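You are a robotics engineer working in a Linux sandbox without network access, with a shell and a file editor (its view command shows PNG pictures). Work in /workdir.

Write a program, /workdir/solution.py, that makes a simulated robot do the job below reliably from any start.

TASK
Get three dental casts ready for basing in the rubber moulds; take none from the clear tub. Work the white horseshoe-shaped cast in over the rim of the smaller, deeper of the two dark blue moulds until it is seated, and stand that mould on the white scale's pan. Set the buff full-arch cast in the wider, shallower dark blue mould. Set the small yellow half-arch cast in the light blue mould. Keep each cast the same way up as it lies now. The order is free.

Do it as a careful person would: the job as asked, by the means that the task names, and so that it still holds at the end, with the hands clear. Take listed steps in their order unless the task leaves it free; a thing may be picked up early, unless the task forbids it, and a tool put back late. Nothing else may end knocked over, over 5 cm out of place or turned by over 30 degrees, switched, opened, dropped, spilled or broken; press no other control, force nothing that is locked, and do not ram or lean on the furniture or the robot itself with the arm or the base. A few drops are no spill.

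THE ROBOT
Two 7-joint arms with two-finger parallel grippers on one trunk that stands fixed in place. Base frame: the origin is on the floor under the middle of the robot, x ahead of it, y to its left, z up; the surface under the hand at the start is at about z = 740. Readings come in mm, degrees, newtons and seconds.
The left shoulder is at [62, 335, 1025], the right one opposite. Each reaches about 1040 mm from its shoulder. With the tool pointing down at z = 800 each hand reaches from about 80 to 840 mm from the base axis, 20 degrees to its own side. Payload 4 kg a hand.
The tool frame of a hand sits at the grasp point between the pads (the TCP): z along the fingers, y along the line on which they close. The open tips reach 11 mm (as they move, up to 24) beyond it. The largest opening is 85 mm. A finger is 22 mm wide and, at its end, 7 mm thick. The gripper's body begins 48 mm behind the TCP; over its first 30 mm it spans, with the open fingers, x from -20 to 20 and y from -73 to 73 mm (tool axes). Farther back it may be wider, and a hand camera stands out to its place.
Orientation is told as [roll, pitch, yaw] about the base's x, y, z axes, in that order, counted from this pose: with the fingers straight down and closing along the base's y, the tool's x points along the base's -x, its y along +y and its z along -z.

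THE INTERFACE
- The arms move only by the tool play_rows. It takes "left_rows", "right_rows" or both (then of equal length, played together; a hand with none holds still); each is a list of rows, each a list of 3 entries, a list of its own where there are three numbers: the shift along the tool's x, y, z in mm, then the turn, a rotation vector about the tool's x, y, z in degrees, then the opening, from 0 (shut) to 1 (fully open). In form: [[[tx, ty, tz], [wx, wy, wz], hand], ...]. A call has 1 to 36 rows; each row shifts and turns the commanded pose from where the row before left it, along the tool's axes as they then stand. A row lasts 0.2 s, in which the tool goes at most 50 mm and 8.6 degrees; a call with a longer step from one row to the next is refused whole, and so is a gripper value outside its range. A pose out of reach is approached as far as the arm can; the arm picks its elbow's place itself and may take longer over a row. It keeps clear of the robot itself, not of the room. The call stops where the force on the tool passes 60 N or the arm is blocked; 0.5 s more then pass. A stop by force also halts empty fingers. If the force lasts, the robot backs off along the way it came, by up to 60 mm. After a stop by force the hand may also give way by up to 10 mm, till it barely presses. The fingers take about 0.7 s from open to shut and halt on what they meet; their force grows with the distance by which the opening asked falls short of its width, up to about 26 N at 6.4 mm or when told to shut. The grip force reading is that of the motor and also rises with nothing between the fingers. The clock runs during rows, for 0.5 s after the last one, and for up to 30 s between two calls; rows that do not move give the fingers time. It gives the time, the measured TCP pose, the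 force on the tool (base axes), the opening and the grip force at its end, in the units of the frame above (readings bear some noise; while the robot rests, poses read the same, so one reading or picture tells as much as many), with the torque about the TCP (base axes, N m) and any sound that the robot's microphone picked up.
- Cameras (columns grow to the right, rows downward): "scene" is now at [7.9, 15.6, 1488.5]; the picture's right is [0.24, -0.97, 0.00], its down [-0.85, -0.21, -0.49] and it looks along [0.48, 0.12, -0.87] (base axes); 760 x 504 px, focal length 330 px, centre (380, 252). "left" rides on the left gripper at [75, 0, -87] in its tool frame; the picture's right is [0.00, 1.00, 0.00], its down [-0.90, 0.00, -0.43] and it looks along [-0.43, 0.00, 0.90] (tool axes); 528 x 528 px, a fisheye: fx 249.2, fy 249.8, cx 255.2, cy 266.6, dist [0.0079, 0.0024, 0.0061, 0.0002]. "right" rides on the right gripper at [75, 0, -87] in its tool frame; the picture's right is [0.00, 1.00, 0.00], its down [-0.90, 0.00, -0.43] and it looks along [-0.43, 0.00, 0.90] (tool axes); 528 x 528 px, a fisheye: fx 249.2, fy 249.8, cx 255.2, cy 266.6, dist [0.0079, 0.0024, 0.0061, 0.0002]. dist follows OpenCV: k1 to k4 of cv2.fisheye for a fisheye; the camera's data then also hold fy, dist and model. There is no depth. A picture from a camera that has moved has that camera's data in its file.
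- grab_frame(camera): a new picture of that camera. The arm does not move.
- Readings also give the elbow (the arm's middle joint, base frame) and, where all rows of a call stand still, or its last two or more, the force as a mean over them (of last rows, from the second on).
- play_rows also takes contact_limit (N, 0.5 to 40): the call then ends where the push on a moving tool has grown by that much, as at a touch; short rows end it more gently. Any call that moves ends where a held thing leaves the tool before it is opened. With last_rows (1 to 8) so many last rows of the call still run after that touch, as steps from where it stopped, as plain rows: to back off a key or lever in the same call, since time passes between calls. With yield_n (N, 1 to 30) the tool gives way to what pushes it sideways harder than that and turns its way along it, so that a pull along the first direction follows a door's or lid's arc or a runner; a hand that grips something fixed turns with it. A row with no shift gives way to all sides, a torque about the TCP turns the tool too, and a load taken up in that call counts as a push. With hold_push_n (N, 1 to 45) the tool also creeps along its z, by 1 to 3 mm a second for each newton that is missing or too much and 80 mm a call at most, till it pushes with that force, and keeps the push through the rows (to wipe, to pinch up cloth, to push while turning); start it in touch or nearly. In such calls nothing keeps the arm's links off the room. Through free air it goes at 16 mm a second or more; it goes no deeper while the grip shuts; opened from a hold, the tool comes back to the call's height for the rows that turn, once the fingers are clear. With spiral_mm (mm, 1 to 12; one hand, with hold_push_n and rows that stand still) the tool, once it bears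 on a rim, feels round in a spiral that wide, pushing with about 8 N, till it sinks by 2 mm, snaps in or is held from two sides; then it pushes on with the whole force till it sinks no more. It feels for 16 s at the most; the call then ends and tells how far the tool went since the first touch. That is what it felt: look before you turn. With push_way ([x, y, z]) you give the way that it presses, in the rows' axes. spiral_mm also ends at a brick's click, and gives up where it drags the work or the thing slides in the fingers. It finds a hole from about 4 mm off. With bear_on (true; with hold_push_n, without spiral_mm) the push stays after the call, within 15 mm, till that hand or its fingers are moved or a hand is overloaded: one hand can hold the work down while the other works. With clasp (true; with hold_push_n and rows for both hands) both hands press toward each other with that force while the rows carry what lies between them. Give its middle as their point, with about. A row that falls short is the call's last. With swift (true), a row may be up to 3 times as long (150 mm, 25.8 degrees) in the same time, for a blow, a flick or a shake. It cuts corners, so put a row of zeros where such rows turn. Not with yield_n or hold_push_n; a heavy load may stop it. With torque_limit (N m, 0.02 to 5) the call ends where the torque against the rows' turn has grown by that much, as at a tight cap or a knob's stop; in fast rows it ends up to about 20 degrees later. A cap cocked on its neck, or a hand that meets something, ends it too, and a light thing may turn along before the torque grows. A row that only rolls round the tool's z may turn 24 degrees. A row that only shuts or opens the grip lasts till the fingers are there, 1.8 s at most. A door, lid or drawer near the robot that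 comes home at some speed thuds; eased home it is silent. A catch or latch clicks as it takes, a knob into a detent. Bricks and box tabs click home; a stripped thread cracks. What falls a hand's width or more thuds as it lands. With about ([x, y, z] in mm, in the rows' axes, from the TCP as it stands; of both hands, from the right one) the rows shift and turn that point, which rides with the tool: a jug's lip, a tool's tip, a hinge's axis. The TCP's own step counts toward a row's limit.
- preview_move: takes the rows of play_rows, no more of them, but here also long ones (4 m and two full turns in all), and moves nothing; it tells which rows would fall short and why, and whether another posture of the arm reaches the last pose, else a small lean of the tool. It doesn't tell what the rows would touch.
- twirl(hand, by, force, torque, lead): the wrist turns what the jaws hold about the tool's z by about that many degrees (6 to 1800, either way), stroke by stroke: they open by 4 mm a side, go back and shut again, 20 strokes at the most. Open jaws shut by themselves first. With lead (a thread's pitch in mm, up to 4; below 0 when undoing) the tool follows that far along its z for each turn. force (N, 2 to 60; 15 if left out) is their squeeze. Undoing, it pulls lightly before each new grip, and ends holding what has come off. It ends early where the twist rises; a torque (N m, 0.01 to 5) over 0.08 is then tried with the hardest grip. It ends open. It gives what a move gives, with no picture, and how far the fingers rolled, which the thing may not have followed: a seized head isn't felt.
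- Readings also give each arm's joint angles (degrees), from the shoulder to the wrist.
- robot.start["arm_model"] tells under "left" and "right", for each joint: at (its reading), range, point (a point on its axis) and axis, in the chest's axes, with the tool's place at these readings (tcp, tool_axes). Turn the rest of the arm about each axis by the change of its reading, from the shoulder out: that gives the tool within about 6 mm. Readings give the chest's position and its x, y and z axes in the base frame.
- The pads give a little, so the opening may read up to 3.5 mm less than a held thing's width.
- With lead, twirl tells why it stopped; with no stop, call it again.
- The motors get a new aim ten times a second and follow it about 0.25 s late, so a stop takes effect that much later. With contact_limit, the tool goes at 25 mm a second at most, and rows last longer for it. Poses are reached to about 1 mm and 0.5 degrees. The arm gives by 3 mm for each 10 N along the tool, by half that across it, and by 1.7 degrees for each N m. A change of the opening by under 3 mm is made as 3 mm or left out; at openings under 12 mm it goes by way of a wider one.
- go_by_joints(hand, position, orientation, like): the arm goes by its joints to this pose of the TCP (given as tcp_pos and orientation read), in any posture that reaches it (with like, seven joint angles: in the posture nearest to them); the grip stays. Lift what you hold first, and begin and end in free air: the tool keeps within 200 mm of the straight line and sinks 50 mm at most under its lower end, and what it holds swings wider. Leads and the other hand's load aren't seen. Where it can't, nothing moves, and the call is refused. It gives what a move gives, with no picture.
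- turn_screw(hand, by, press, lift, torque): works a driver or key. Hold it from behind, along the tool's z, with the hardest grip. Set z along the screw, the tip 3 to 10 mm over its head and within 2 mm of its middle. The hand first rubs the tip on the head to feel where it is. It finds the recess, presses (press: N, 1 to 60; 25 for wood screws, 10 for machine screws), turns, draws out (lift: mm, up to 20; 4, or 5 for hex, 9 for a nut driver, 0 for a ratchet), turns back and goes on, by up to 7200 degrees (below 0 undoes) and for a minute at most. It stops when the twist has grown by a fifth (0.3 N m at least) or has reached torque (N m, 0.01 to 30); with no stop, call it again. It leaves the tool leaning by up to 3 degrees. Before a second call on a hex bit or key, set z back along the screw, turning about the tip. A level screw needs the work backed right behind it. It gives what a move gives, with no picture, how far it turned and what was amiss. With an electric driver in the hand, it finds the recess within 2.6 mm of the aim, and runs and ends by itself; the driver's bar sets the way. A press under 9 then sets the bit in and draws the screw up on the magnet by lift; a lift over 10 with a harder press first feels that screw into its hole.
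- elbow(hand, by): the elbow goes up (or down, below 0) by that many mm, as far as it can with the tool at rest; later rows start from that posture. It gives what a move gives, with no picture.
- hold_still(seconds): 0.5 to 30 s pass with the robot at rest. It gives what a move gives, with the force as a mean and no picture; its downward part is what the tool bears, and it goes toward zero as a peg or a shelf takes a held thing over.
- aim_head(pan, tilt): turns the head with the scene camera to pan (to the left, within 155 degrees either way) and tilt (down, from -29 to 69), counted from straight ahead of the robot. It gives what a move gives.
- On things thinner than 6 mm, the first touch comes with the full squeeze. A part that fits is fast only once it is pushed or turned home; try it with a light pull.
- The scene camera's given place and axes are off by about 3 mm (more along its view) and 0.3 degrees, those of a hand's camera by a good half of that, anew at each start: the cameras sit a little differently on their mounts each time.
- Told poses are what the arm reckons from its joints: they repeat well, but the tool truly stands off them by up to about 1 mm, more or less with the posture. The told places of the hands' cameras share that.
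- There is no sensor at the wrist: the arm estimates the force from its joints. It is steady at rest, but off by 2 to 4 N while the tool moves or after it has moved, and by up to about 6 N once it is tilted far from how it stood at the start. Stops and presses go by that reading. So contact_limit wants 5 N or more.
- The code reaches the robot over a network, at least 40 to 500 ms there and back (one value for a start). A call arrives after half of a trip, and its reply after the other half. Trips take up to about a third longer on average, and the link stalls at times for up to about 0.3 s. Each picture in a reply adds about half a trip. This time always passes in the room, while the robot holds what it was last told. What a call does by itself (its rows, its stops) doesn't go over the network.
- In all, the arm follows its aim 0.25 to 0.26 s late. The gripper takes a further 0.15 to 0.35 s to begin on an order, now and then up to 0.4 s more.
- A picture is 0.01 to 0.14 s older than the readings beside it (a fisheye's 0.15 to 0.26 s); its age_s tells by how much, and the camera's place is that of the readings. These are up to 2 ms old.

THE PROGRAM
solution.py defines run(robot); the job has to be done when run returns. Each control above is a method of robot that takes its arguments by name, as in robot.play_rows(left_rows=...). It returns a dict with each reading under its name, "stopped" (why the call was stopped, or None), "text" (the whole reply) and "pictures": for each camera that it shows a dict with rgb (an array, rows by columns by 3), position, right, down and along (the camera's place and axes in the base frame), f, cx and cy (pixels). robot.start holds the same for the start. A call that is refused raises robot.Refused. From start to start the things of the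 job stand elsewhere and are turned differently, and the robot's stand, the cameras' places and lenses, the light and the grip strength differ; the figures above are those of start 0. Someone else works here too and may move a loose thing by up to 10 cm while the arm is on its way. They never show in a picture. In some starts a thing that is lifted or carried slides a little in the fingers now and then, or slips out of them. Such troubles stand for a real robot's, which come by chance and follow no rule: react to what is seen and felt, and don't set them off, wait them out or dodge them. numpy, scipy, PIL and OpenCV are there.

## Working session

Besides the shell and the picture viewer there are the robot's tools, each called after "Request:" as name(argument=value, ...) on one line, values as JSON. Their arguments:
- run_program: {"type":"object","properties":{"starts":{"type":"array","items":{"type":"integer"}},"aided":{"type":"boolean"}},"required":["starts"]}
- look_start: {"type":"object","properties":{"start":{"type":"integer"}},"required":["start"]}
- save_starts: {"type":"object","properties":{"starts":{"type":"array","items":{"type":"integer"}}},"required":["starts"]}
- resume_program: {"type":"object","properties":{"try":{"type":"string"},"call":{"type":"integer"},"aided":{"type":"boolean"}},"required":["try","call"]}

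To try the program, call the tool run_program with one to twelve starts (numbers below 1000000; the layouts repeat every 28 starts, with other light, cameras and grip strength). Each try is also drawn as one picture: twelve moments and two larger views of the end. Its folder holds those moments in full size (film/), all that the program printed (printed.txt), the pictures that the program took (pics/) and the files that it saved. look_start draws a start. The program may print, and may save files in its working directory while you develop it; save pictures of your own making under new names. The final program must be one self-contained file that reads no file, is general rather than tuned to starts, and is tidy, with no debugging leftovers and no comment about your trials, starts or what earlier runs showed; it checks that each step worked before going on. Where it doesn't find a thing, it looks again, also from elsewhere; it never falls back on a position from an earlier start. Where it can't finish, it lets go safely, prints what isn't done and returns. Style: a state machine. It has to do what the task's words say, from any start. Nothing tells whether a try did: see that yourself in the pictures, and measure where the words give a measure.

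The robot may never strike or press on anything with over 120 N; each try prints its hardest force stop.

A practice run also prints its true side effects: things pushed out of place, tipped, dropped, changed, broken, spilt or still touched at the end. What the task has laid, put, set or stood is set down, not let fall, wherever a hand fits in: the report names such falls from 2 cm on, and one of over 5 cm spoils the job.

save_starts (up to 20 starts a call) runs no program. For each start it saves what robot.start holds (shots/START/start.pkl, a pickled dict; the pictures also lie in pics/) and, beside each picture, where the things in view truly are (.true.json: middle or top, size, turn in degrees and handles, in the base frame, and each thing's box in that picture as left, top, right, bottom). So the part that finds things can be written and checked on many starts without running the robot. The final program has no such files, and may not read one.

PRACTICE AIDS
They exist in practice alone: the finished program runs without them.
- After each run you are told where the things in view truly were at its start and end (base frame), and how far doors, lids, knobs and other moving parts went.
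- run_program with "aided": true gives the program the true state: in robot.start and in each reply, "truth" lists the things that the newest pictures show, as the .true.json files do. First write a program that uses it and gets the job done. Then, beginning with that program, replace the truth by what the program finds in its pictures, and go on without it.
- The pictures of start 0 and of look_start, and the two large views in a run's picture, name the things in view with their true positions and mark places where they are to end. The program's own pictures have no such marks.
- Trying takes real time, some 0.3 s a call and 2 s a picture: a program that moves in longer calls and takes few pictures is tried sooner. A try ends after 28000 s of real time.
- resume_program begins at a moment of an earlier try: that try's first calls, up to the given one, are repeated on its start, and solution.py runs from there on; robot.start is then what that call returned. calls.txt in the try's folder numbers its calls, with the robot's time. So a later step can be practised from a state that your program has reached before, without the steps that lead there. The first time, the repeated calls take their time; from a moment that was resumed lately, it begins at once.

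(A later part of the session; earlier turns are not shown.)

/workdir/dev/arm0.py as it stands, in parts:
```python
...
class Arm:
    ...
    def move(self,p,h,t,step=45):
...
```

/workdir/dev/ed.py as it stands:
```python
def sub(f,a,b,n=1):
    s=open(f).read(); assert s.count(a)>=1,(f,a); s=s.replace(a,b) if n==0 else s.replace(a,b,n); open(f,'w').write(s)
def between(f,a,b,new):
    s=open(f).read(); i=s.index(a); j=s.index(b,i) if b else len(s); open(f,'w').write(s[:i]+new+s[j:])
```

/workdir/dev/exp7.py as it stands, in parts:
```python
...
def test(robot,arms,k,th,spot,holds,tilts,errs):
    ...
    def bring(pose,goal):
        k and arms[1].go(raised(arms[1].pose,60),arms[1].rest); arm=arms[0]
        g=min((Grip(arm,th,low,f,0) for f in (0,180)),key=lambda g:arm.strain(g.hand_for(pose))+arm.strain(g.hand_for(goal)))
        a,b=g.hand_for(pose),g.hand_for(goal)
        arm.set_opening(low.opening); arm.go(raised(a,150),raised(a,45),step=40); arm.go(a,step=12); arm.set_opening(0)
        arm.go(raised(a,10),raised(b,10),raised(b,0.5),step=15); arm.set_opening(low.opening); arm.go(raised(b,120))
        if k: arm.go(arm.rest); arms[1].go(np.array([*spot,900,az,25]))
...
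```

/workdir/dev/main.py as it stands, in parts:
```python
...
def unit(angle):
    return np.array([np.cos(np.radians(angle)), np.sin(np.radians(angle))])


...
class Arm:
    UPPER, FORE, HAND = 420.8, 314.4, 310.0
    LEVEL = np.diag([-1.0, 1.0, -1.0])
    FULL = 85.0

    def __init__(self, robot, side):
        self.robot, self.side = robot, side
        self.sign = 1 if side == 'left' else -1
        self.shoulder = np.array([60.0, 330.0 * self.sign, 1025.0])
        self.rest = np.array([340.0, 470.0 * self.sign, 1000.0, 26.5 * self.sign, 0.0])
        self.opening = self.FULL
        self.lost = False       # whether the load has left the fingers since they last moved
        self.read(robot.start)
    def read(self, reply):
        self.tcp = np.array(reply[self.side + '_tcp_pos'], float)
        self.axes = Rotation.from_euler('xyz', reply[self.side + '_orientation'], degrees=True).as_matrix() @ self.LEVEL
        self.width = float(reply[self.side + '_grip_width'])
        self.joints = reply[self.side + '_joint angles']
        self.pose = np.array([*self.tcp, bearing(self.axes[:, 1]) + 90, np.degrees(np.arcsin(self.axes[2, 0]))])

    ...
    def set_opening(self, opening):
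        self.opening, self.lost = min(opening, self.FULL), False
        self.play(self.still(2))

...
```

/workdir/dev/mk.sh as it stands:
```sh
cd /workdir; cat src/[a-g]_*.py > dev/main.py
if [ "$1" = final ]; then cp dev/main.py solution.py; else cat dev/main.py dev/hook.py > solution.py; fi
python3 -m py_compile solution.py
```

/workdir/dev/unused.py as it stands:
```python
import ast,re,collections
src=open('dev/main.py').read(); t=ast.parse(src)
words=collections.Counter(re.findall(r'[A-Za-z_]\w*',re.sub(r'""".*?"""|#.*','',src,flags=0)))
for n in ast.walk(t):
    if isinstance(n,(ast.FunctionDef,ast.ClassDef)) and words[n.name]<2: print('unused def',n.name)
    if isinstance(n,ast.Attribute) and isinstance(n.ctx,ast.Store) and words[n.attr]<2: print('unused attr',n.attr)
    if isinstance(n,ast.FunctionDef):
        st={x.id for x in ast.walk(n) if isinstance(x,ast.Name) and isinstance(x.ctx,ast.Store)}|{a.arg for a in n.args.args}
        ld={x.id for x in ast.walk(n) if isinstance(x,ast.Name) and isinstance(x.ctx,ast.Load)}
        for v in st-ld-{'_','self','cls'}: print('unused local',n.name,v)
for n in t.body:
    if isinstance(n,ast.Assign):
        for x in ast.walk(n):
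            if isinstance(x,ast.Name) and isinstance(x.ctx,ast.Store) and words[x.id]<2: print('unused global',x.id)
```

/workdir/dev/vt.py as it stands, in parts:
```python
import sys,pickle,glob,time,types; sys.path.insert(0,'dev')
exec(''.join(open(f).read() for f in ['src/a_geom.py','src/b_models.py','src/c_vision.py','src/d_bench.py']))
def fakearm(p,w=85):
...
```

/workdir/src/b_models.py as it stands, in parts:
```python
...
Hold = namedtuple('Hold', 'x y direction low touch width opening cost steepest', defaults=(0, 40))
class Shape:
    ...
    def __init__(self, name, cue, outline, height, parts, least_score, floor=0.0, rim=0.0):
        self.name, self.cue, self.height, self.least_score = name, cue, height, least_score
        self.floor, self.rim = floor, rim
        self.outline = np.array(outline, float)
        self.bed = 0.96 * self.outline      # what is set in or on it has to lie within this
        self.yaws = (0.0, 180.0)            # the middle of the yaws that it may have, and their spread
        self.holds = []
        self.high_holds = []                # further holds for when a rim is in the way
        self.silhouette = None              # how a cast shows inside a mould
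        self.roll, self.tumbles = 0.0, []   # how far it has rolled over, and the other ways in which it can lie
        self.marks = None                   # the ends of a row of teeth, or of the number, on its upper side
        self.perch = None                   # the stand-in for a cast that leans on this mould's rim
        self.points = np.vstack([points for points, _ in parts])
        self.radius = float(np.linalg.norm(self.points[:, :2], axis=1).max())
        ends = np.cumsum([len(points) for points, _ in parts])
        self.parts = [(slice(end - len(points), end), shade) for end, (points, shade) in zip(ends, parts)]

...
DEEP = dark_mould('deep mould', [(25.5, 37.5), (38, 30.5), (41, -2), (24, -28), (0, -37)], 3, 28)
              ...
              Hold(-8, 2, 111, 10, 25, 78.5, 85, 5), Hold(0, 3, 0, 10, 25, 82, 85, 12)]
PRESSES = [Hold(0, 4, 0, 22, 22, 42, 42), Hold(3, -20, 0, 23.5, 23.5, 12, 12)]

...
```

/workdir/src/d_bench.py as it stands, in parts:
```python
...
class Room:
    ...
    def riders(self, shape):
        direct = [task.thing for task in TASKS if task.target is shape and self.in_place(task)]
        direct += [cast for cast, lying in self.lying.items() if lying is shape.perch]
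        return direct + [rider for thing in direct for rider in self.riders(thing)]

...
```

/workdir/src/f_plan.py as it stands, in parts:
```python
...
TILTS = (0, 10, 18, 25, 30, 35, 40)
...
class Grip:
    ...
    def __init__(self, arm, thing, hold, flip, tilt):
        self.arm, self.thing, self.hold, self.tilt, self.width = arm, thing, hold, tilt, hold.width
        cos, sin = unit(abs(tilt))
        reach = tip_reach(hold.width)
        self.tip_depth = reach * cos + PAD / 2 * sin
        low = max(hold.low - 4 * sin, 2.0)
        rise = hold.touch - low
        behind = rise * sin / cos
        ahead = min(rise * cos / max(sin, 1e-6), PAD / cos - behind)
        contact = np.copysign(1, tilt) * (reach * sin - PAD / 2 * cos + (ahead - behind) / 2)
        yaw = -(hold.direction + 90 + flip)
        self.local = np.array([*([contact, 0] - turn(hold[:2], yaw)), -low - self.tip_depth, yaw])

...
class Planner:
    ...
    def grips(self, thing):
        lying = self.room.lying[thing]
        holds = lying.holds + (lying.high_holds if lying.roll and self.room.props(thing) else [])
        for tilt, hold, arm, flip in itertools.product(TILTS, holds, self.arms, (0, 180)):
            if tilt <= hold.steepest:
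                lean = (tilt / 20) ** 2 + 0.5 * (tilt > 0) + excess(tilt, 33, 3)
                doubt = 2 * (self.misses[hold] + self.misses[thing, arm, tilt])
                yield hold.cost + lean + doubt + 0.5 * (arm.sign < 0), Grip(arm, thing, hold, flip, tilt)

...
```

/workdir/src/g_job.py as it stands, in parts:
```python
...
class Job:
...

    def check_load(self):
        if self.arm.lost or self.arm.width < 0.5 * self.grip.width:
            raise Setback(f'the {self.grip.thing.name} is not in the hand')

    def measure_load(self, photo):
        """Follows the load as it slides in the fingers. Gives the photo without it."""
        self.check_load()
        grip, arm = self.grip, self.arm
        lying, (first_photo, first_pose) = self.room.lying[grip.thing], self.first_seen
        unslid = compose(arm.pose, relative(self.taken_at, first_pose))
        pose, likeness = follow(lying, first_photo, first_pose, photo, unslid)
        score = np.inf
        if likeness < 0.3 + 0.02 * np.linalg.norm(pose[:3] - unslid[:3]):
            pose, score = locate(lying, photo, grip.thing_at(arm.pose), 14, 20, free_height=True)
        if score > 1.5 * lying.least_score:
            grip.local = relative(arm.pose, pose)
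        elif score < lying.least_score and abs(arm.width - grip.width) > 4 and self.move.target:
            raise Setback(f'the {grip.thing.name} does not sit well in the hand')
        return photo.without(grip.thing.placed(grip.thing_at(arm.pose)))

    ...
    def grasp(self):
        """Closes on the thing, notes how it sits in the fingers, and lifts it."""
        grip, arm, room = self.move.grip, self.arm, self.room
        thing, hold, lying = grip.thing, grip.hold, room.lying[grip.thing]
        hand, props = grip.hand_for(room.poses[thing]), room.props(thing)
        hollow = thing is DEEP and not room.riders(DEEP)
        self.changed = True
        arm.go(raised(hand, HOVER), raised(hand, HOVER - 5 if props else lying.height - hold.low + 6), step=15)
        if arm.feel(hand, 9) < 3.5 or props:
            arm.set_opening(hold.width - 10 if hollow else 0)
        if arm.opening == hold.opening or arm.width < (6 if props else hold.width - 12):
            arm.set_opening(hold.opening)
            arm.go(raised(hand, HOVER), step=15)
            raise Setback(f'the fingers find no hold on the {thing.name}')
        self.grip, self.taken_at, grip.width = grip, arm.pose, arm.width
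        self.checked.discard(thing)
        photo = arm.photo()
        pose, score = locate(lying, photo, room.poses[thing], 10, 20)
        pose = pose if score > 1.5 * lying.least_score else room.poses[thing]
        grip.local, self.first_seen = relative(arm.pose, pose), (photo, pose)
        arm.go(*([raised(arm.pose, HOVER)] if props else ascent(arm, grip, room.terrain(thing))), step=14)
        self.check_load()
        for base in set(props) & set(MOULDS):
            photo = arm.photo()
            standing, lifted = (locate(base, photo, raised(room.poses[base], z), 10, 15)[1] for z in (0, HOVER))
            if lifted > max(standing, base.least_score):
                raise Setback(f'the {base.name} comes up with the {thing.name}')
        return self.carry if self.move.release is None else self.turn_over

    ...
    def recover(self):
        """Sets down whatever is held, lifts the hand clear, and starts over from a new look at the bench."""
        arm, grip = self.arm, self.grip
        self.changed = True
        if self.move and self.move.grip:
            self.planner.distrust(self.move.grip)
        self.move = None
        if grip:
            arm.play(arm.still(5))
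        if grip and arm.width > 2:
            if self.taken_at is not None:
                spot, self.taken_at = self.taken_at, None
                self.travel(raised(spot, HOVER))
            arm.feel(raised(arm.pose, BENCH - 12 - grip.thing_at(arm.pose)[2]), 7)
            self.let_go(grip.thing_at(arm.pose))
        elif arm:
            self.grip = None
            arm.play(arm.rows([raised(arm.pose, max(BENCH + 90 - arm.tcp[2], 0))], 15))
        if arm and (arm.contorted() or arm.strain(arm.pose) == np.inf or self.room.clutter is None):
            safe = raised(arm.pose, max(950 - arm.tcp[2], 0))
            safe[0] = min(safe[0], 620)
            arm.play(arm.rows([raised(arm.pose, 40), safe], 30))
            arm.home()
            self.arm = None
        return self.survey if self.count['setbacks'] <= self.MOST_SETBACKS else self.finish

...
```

```bash
cd /workdir && python3 - <<'E'
exec(open('dev/ed.py').read())
sub('src/b_models.py','''        self.silhouette = None ''','''        self.wall_holds = []                # how a mould is held while it is empty and would squash
        self.silhouette = None ''')
sub('src/b_models.py','''PRESSES = [''','''DEEP.wall_holds = [Hold(x, y, direction, 12, 22, 3, 26, cost, 25) for x, y, direction, cost in
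                   ((0, 35, 90, 0), (37, 14, 5, 0.5), (-37, 14, 175, 0.5), (30.5, -14, 147, 1), (-30.5, -14, 33, 1))]
PRESSES = [''')
sub('src/f_plan.py','''        for tilt, hold, arm, flip in itertools.product(TILTS, holds''','''        if thing.wall_holds and not self.room.riders(thing):
            holds = thing.wall_holds
        for tilt, hold, arm, flip in itertools.product(TILTS, holds''')
sub('src/g_job.py','''        hollow = thing is DEEP and not room.riders(DEEP)
''','')
sub('src/g_job.py','arm.set_opening(hold.width - 10 if hollow else 0)','arm.set_opening(0)')
sub('src/g_job.py','''    def check_load(self):
        if self.arm.lost or self.arm.width < 0.5 * self.grip.width:
''','''    def check_load(self):
        if self.arm.lost or self.arm.width < 0.5 * self.grip.width - 2:
''')
sub('src/g_job.py','''        elif score < lying.least_score and abs(arm.width - grip.width) > 4 and self.move.target:
''','''        elif score < lying.least_score and (grip.thin or (abs(arm.width - grip.width) > 4 and self.move.target)):
''')
sub('src/g_job.py','''        if grip and arm.width > 2:
''','''        if grip and (arm.width > 2 or (grip.thin and not arm.lost)):
''')
sub('src/f_plan.py','''        cos, sin = unit(abs(tilt))
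''','''        self.thin = hold.width < 5      # too thin for the opening to tell whether it is held
        cos, sin = unit(abs(tilt))
''')
E
sh dev/mk.sh; python3 dev/t46.py main | grep -E "deep:[^,]*ASIDE|False|sum" | sed -E 's/cpu.*\|//; s/yell[^,]*,//'; grep -B3 -A1 "plan white cast deep" runs/050_start385/log.txt runs/050_start370/log.txt | grep approach
```

```text
3 True 0.04 0.01 0.01   buff:l t30 -14/14 c5, deep:l t10 90/12 c8 ASIDE, whit:l t0 0/14 c2, deep:l t18 90/10 c2
6 True 0.04 0.08 0.74   buff:l t10 130/12 c2, deep:r t0 90/12 c8 ASIDE, whit:l t0 0/14 c1, deep:r t10 90/10 c1
12 True 0.00 0.05 0.30   buff:l t18 22/13 c4, deep:r t0 90/12 c8 ASIDE, whit:l t0 0/14 c1, deep:r t0 90/10 c1
15 True 0.00 0.06 0.22   deep:r t0 90/12 c16 ASIDE, whit:l t0 0/14 c10, deep:l t0 90/10 c0, buff:l t25 22/13 c34
16 True 0.05 0.10 0.13   buff:l t0 130/12 c2, deep:r t0 5/12 c9 ASIDE, whit:l t0 0/14 c2, deep:l t10 90/10 c1
19 True 0.09 0.18 1.05   buff:l t18 42/2 c9 ASIDE, buff:r t18 22/13 c2, whit:l t0 0/14 c6, deep:l t0 90/10 c7 ASIDE, deep:r t0 90/10 c1
21 True 0.03 0.04 0.04   buff:l t18 22/13 c2, deep:r t0 90/12 c8 ASIDE, whit:l t0 0/14 c2, deep:r t18 90/10 c2
24 True 0.08 0.04 0.69   buff:l t18 150/11 c3, deep:l t0 5/12 c9 ASIDE, whit:l t0 0/14 c2, deep:r t18 90/10 c2
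27 True 0.02 0.04 0.53   buff:l t18 150/11 c3, deep:r t0 5/12 c9 ASIDE, whit:l t0 0/14 c2, deep:l t10 90/10 c1
{'grasp': np.float64(1.26), 'carry': np.float64(2.6), 'lower': np.float64(10.54)} sum 14.4 air 1057
runs/050_start385/log.txt-approach 51 t 106
runs/050_start370/log.txt-approach 52 t 118
```

Request:
resume_program(try="050_start385", call=51, aided=true)

```text
start 385: the program ran to its end; ended at 289 s after 96 calls; force stops 0; side effects: none; picture: runs/051_start385/film.png
truly, at the start (base frame, mm): white lower cast middle [461.0, 320.0, 752.0], turned 169.0 degrees; medium base former middle [391.0, 226.0, 754.0], turned -86.0 degrees; kitchen scale pan top [608.0, -200.0, 758.0], turned -90.0 degrees; buff upper cast middle [792.0, 224.0, 754.0], turned -118.0 degrees; large base former middle [679.0, -16.0, 750.0], turned -172.0 degrees; numbered yellow part cast middle [669.0, 126.0, 751.0], turned -2.0 degrees; small base former middle [511.0, -26.0, 756.0], turned -46.0 degrees; hollow printed model middle [456.0, 393.0, 754.0], turned -90.0 degrees; yellow cast scrap middle [645.0, 424.0, 778.0], turned -130.0 degrees; white cast scrap middle [592.0, 456.0, 767.0], turned -66.0 degrees; yellow cast scrap middle [628.0, 445.0, 774.0], turned -121.0 degrees; kitchen scale middle [590.0, -200.0, 749.0], turned -90.0 degrees; blue impression tray middle [651.0, 471.0, 782.0], turned 139.0 degrees; yellow upper cast middle [635.0, 433.0, 757.0], turned 33.0 degrees; buff cast scrap middle [624.0, 467.0, 765.0], turned -144.0 degrees; yellow cast scrap middle [641.0, 494.0, 784.0], turned -157.0 degrees
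truly, at the end (base frame, mm): white lower cast middle [612.0, -199.0, 773.0], turned -74.0 degrees; medium base former middle [610.0, -199.0, 772.0], turned -75.0 degrees; kitchen scale pan top [608.0, -200.0, 758.0], turned -90.0 degrees; buff upper cast middle [680.0, -21.0, 758.0], turned -105.0 degrees; large base former middle [679.0, -16.0, 750.0], turned -172.0 degrees; numbered yellow part cast middle [505.0, -25.0, 755.0], turned 23.0 degrees; small base former middle [511.0, -26.0, 756.0], turned -46.0 degrees; hollow printed model middle [456.0, 393.0, 754.0], turned -90.0 degrees; printed arch model middle [488.0, 512.0, 751.0], turned -90.0 degrees; collet ring middle [488.0, 644.0, 753.0], turned to 0.0 degrees (shut 0.0, open 60.0); handpiece middle [484.0, 648.0, 753.0], turned 53.0 degrees; white cast scrap middle [592.0, 456.0, 767.0], turned -66.0 degrees; kitchen scale tare button middle [504.0, -255.0, 759.0], slid to -0.0 (shut 0.0, open 2.0); yellow cast scrap middle [622.0, 494.0, 772.0], turned -146.0 degrees; yellow cast scrap middle [628.0, 445.0, 774.0], turned -121.0 degrees; yellow cast scrap middle [641.0, 494.0, 784.0], turned -157.0 degrees
truly, parts that move: collet ring turns from 0 (shut) to 60 (open) degrees: 0 at the start, 0 to 0 on the way, 0 at the end; kitchen scale tare button slides from 0 (shut) to 2 (open) mm: -0 at the start, -0 to -0 on the way, -0 at the end
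Done: the three casts are in their moulds, and the deep mould stands on the scale.
```

```bash
cd /workdir && f=$(ls -d runs/*_start385 | tail -1); awk '/plan white cast deep mould/{f=1} f{print} f&&/^refind/{getline; print; exit}' $f/log.txt | sed -E 's/ j \[.*//; s/deep mould//' | cut -c1-140; python3 dev/hands.py ${f#runs/} 20 48 250
```

```text
    plan white cast : right tilt 0 dir 90/12 cost 8.4 -> None [620.0, 120.0, 740.0, 150.0] cpu 1.9
approach 22 t 155
    see 25   [388.7, 226.2, 740.0, -85.9] 0.57 err [-2.3, 0.2, 0.0, 0.1] tilt 0
grasp 25 t 166 w 25.7
    feel 9 left 0.21 F [1.6, 1.9, 1.0] w 25.7 
    shut 3.2 27.7
    see 29   [384.5, 225.4, 740.0, -88.1] 0.54 err [-3.5, 0.4, 0.0, -2.1] tilt 1
carry 30 t 173 w 2.7
    see 32  HAND [619.7, 118.5, 785.0, 151.5] 0.6 err [1.7, 1.5, 3.0, -0.5] tilt 4
lower 32 t 178
    feel 7 left 21.81 F [0.6, 0.3, 3.3] w 3.2 touch
refind 36 t 186
    see 37   [620.4, 119.9, 740.0, 151.2] 0.62 err [1.4, 1.9, 0.0, 0.2] tilt 0
surveys at [3, 54, 133]
```

View /workdir/view/a.png

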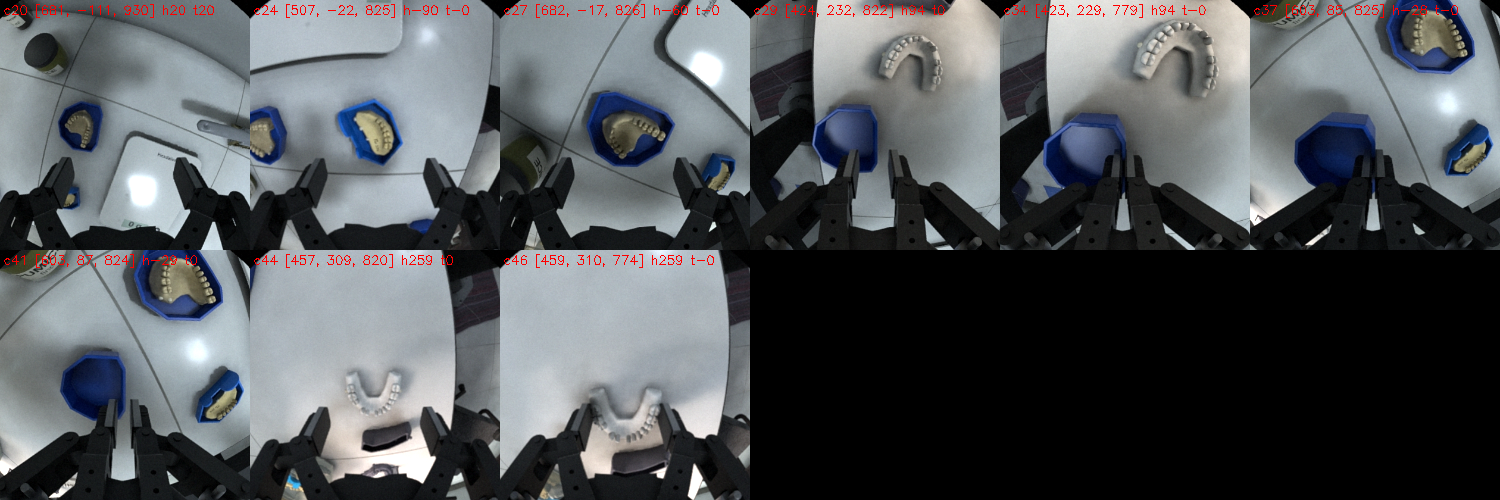

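```bash
cd /workdir && cat > solution.py <<'E'
def run(robot):
    for side in ('left', 'right'):
        out = []
        for k in range(8):
            r = robot.play_rows(**{side + '_rows': [[[0, 0, -1], [0, 0, 0], 0.0]] * (6 if k == 0 else 1)})
            out.append(r[side + '_grip_width'])
        print(side, out)
E
```

```text
(no output)
```

Request:
resume_program(try="050_start385", call=51)

```text
start 385: the program ran to its end; ended at 121 s after 16 calls; force stops 0; side effects: none; picture: runs/052_start385/film.png
truly, at the start (base frame, mm): white lower cast middle [461.0, 320.0, 752.0], turned 169.0 degrees; medium base former middle [391.0, 226.0, 754.0], turned -86.0 degrees; kitchen scale pan top [608.0, -200.0, 758.0], turned -90.0 degrees; buff upper cast middle [792.0, 224.0, 754.0], turned -118.0 degrees; large base former middle [679.0, -16.0, 750.0], turned -172.0 degrees; numbered yellow part cast middle [669.0, 126.0, 751.0], turned -2.0 degrees; small base former middle [511.0, -26.0, 756.0], turned -46.0 degrees; hollow printed model middle [456.0, 393.0, 754.0], turned -90.0 degrees; yellow cast scrap middle [645.0, 424.0, 778.0], turned -130.0 degrees; white cast scrap middle [592.0, 456.0, 767.0], turned -66.0 degrees; yellow cast scrap middle [628.0, 445.0, 774.0], turned -121.0 degrees; kitchen scale middle [590.0, -200.0, 749.0], turned -90.0 degrees; blue impression tray middle [651.0, 471.0, 782.0], turned 139.0 degrees; yellow upper cast middle [635.0, 433.0, 757.0], turned 33.0 degrees; buff cast scrap middle [624.0, 467.0, 765.0], turned -144.0 degrees; yellow cast scrap middle [641.0, 494.0, 784.0], turned -157.0 degrees
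truly, at the end (base frame, mm): white lower cast middle [461.0, 320.0, 752.0], turned 169.0 degrees; medium base former middle [391.0, 226.0, 754.0], turned -86.0 degrees; kitchen scale pan top [608.0, -200.0, 758.0], turned -90.0 degrees; buff upper cast middle [680.0, -21.0, 758.0], turned -105.0 degrees; large base former middle [679.0, -16.0, 750.0], turned -172.0 degrees; numbered yellow part cast middle [505.0, -25.0, 755.0], turned 23.0 degrees; small base former middle [511.0, -26.0, 756.0], turned -46.0 degrees; pumice jar lid middle [790.0, 90.0, 811.0], turned -90.0 degrees; pumice jar middle [790.0, 90.0, 777.0], turned -90.0 degrees; kitchen scale middle [590.0, -200.0, 749.0], turned -90.0 degrees; kitchen scale tare button middle [504.0, -255.0, 759.0], slid to -0.0 (shut 0.0, open 2.0); separator bottle middle [885.0, 250.0, 805.0], turned -90.0 degrees; bench brush middle [780.0, -350.0, 779.0], turned -80.0 degrees
truly, parts that move: kitchen scale tare button slides from 0 (shut) to 2 (open) mm: -0 at the start, -0 to -0 on the way, -0 at the end
left [0.0, 0.0, 0.0, 0.0, 0.0, 0.0, 0.0, 0.0]
right [0.0, 0.0, 0.0, 0.0, 0.0, 0.0, 0.0, 0.0]
```

```bash
cd /workdir && python3 - <<'E'
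exec(open('dev/ed.py').read())
sub('src/g_job.py','0.5 * self.grip.width - 2:','0.45 * self.grip.width:')
sub('src/g_job.py','(grip.thin or (abs(arm.width - grip.width) > 4 and self.move.target)):','abs(arm.width - grip.width) > 4 and self.move.target:')
sub('src/g_job.py','if grip and (arm.width > 2 or (grip.thin and not arm.lost)):','if grip and arm.width > Arm.EMPTY:')
sub('src/g_job.py','''        if arm.opening == hold.opening or arm.width < (6 if props else hold.width - 12):
''','''        if arm.opening > 0 or arm.width < np.clip(hold.width - 12, Arm.EMPTY, 6 if props else Arm.FULL):
''')
sub('src/f_plan.py','''        self.thin = hold.width < 5      # too thin for the opening to tell whether it is held
''','')
sub('src/e_arm.py','    FULL = 85.0\n','    EMPTY, FULL = 1.0, 85.0     # the most that shut fingers read with nothing in them, and the widest opening\n')
E
sh dev/mk.sh; python3 dev/t46.py main -q; awk 'length>120' dev/main.py; python3 dev/unused.py; diff dev/final_v2.py dev/main.py | grep '^>' | cut -c1-130
```

```text
{'grasp': np.float64(1.26), 'carry': np.float64(2.6), 'lower': np.float64(10.54)} sum 14.4 air 1057
>         self.wall_holds = []                # how a mould is held while it is empty and would squash
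> DEEP.wall_holds = [Hold(x, y, direction, 12, 22, 3, 26, cost, 25) for x, y, direction, cost in
>                    ((0, 35, 90, 0), (37, 14, 5, 0.5), (-37, 14, 175, 0.5), (30.5, -14, 147, 1), (-30.5, -14, 33, 1))]
>     def brink(self, point):
>         """The cost of holding a load over this point, from which it might bounce off the bench if it fell."""
>         return min(5 * np.exp((self.edge - point[0]) / 40), 10.0)
> 
>         return float((self.under(points)[:, 1] > BENCH).any() + self.brink(points.mean(0)))
>         ranked, terrain = [], self.terrain()
>                 merit = min(clearance[row, column], 100) - 0.25 * abs(reach - 660) - 40 * terrain.brink(point)
>                 ranked.append((merit, point))
>     EMPTY, FULL = 1.0, 85.0     # the most that shut fingers read with nothing in them, and the widest opening
>     def hull(self, hand):
>         return self.thing.hull(self.thing_at(hand))
> 
>             cost += (8 if target is DEEP else 2) * terrain.brink(pose) + terrain.brink(pose[:2] - 30 * unit(hand[3]))
>         if thing.wall_holds and not self.room.riders(thing):
>             holds = thing.wall_holds
> def ascent(arm, grip, terrain):
>     """Waypoints that lift a load off the bench, and draw it inward where it lay near the edge."""
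>     options = []
>     for inward, direction in itertools.product((0, 45, 90), (0, 35, -35)):
>         way = [raised(arm.pose, 8), raised(arm.pose, HOVER) + [*(inward * unit(direction)), 0, 0, 0]]
>         cost = inward / 60 + 3 * terrain.hazard(grip.hull(way[-1])) + arm.strain(way[-1]) / 2
>         options.append((cost + sum(terrain.clash(grip.points(pose)) for pose in np.linspace(*way, 9)), way))
>     return min(options, key=lambda option: option[0])[1]
> 
> 
>     """Waypoints to the goal, clear of the clutter; a load keeps over the bare bench and off its edge where it can."""
>             cost = lift / 12 + abs(detour) / 70
>             unturned, turned = (np.array([*via[:3], *pose[3:]]) for pose in (start, goal))
>             ways += [(cost, [first, via, last, goal]), (cost + 1, [first, unturned, turned, last, goal])]
>             cost += 0.6 * sum(terrain.hazard(grip.hull(pose)) for pose in arm.between([start, *way], 30, 7.5))
>         if self.arm.lost or self.arm.width < 0.45 * self.grip.width:
>             arm.set_opening(0)
>         if arm.opening > 0 or arm.width < np.clip(hold.width - 12, Arm.EMPTY, 6 if props else Arm.FULL):
>         arm.go(*([raised(arm.pose, HOVER)] if props else ascent(arm, grip, room.terrain(thing))), step=14)
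>             cost += terrain.clash(grip.points(pose)) + 2 * terrain.hazard(grip.hull(pose))
>         if grip and arm.width > Arm.EMPTY:
```

```bash
cd /workdir && sh dev/mk.sh final && cp solution.py dev/final_v3.py && grep -c "pickle\|truth\|open(" solution.py; wc -l solution.py
```

```text
0
1600 solution.py
```

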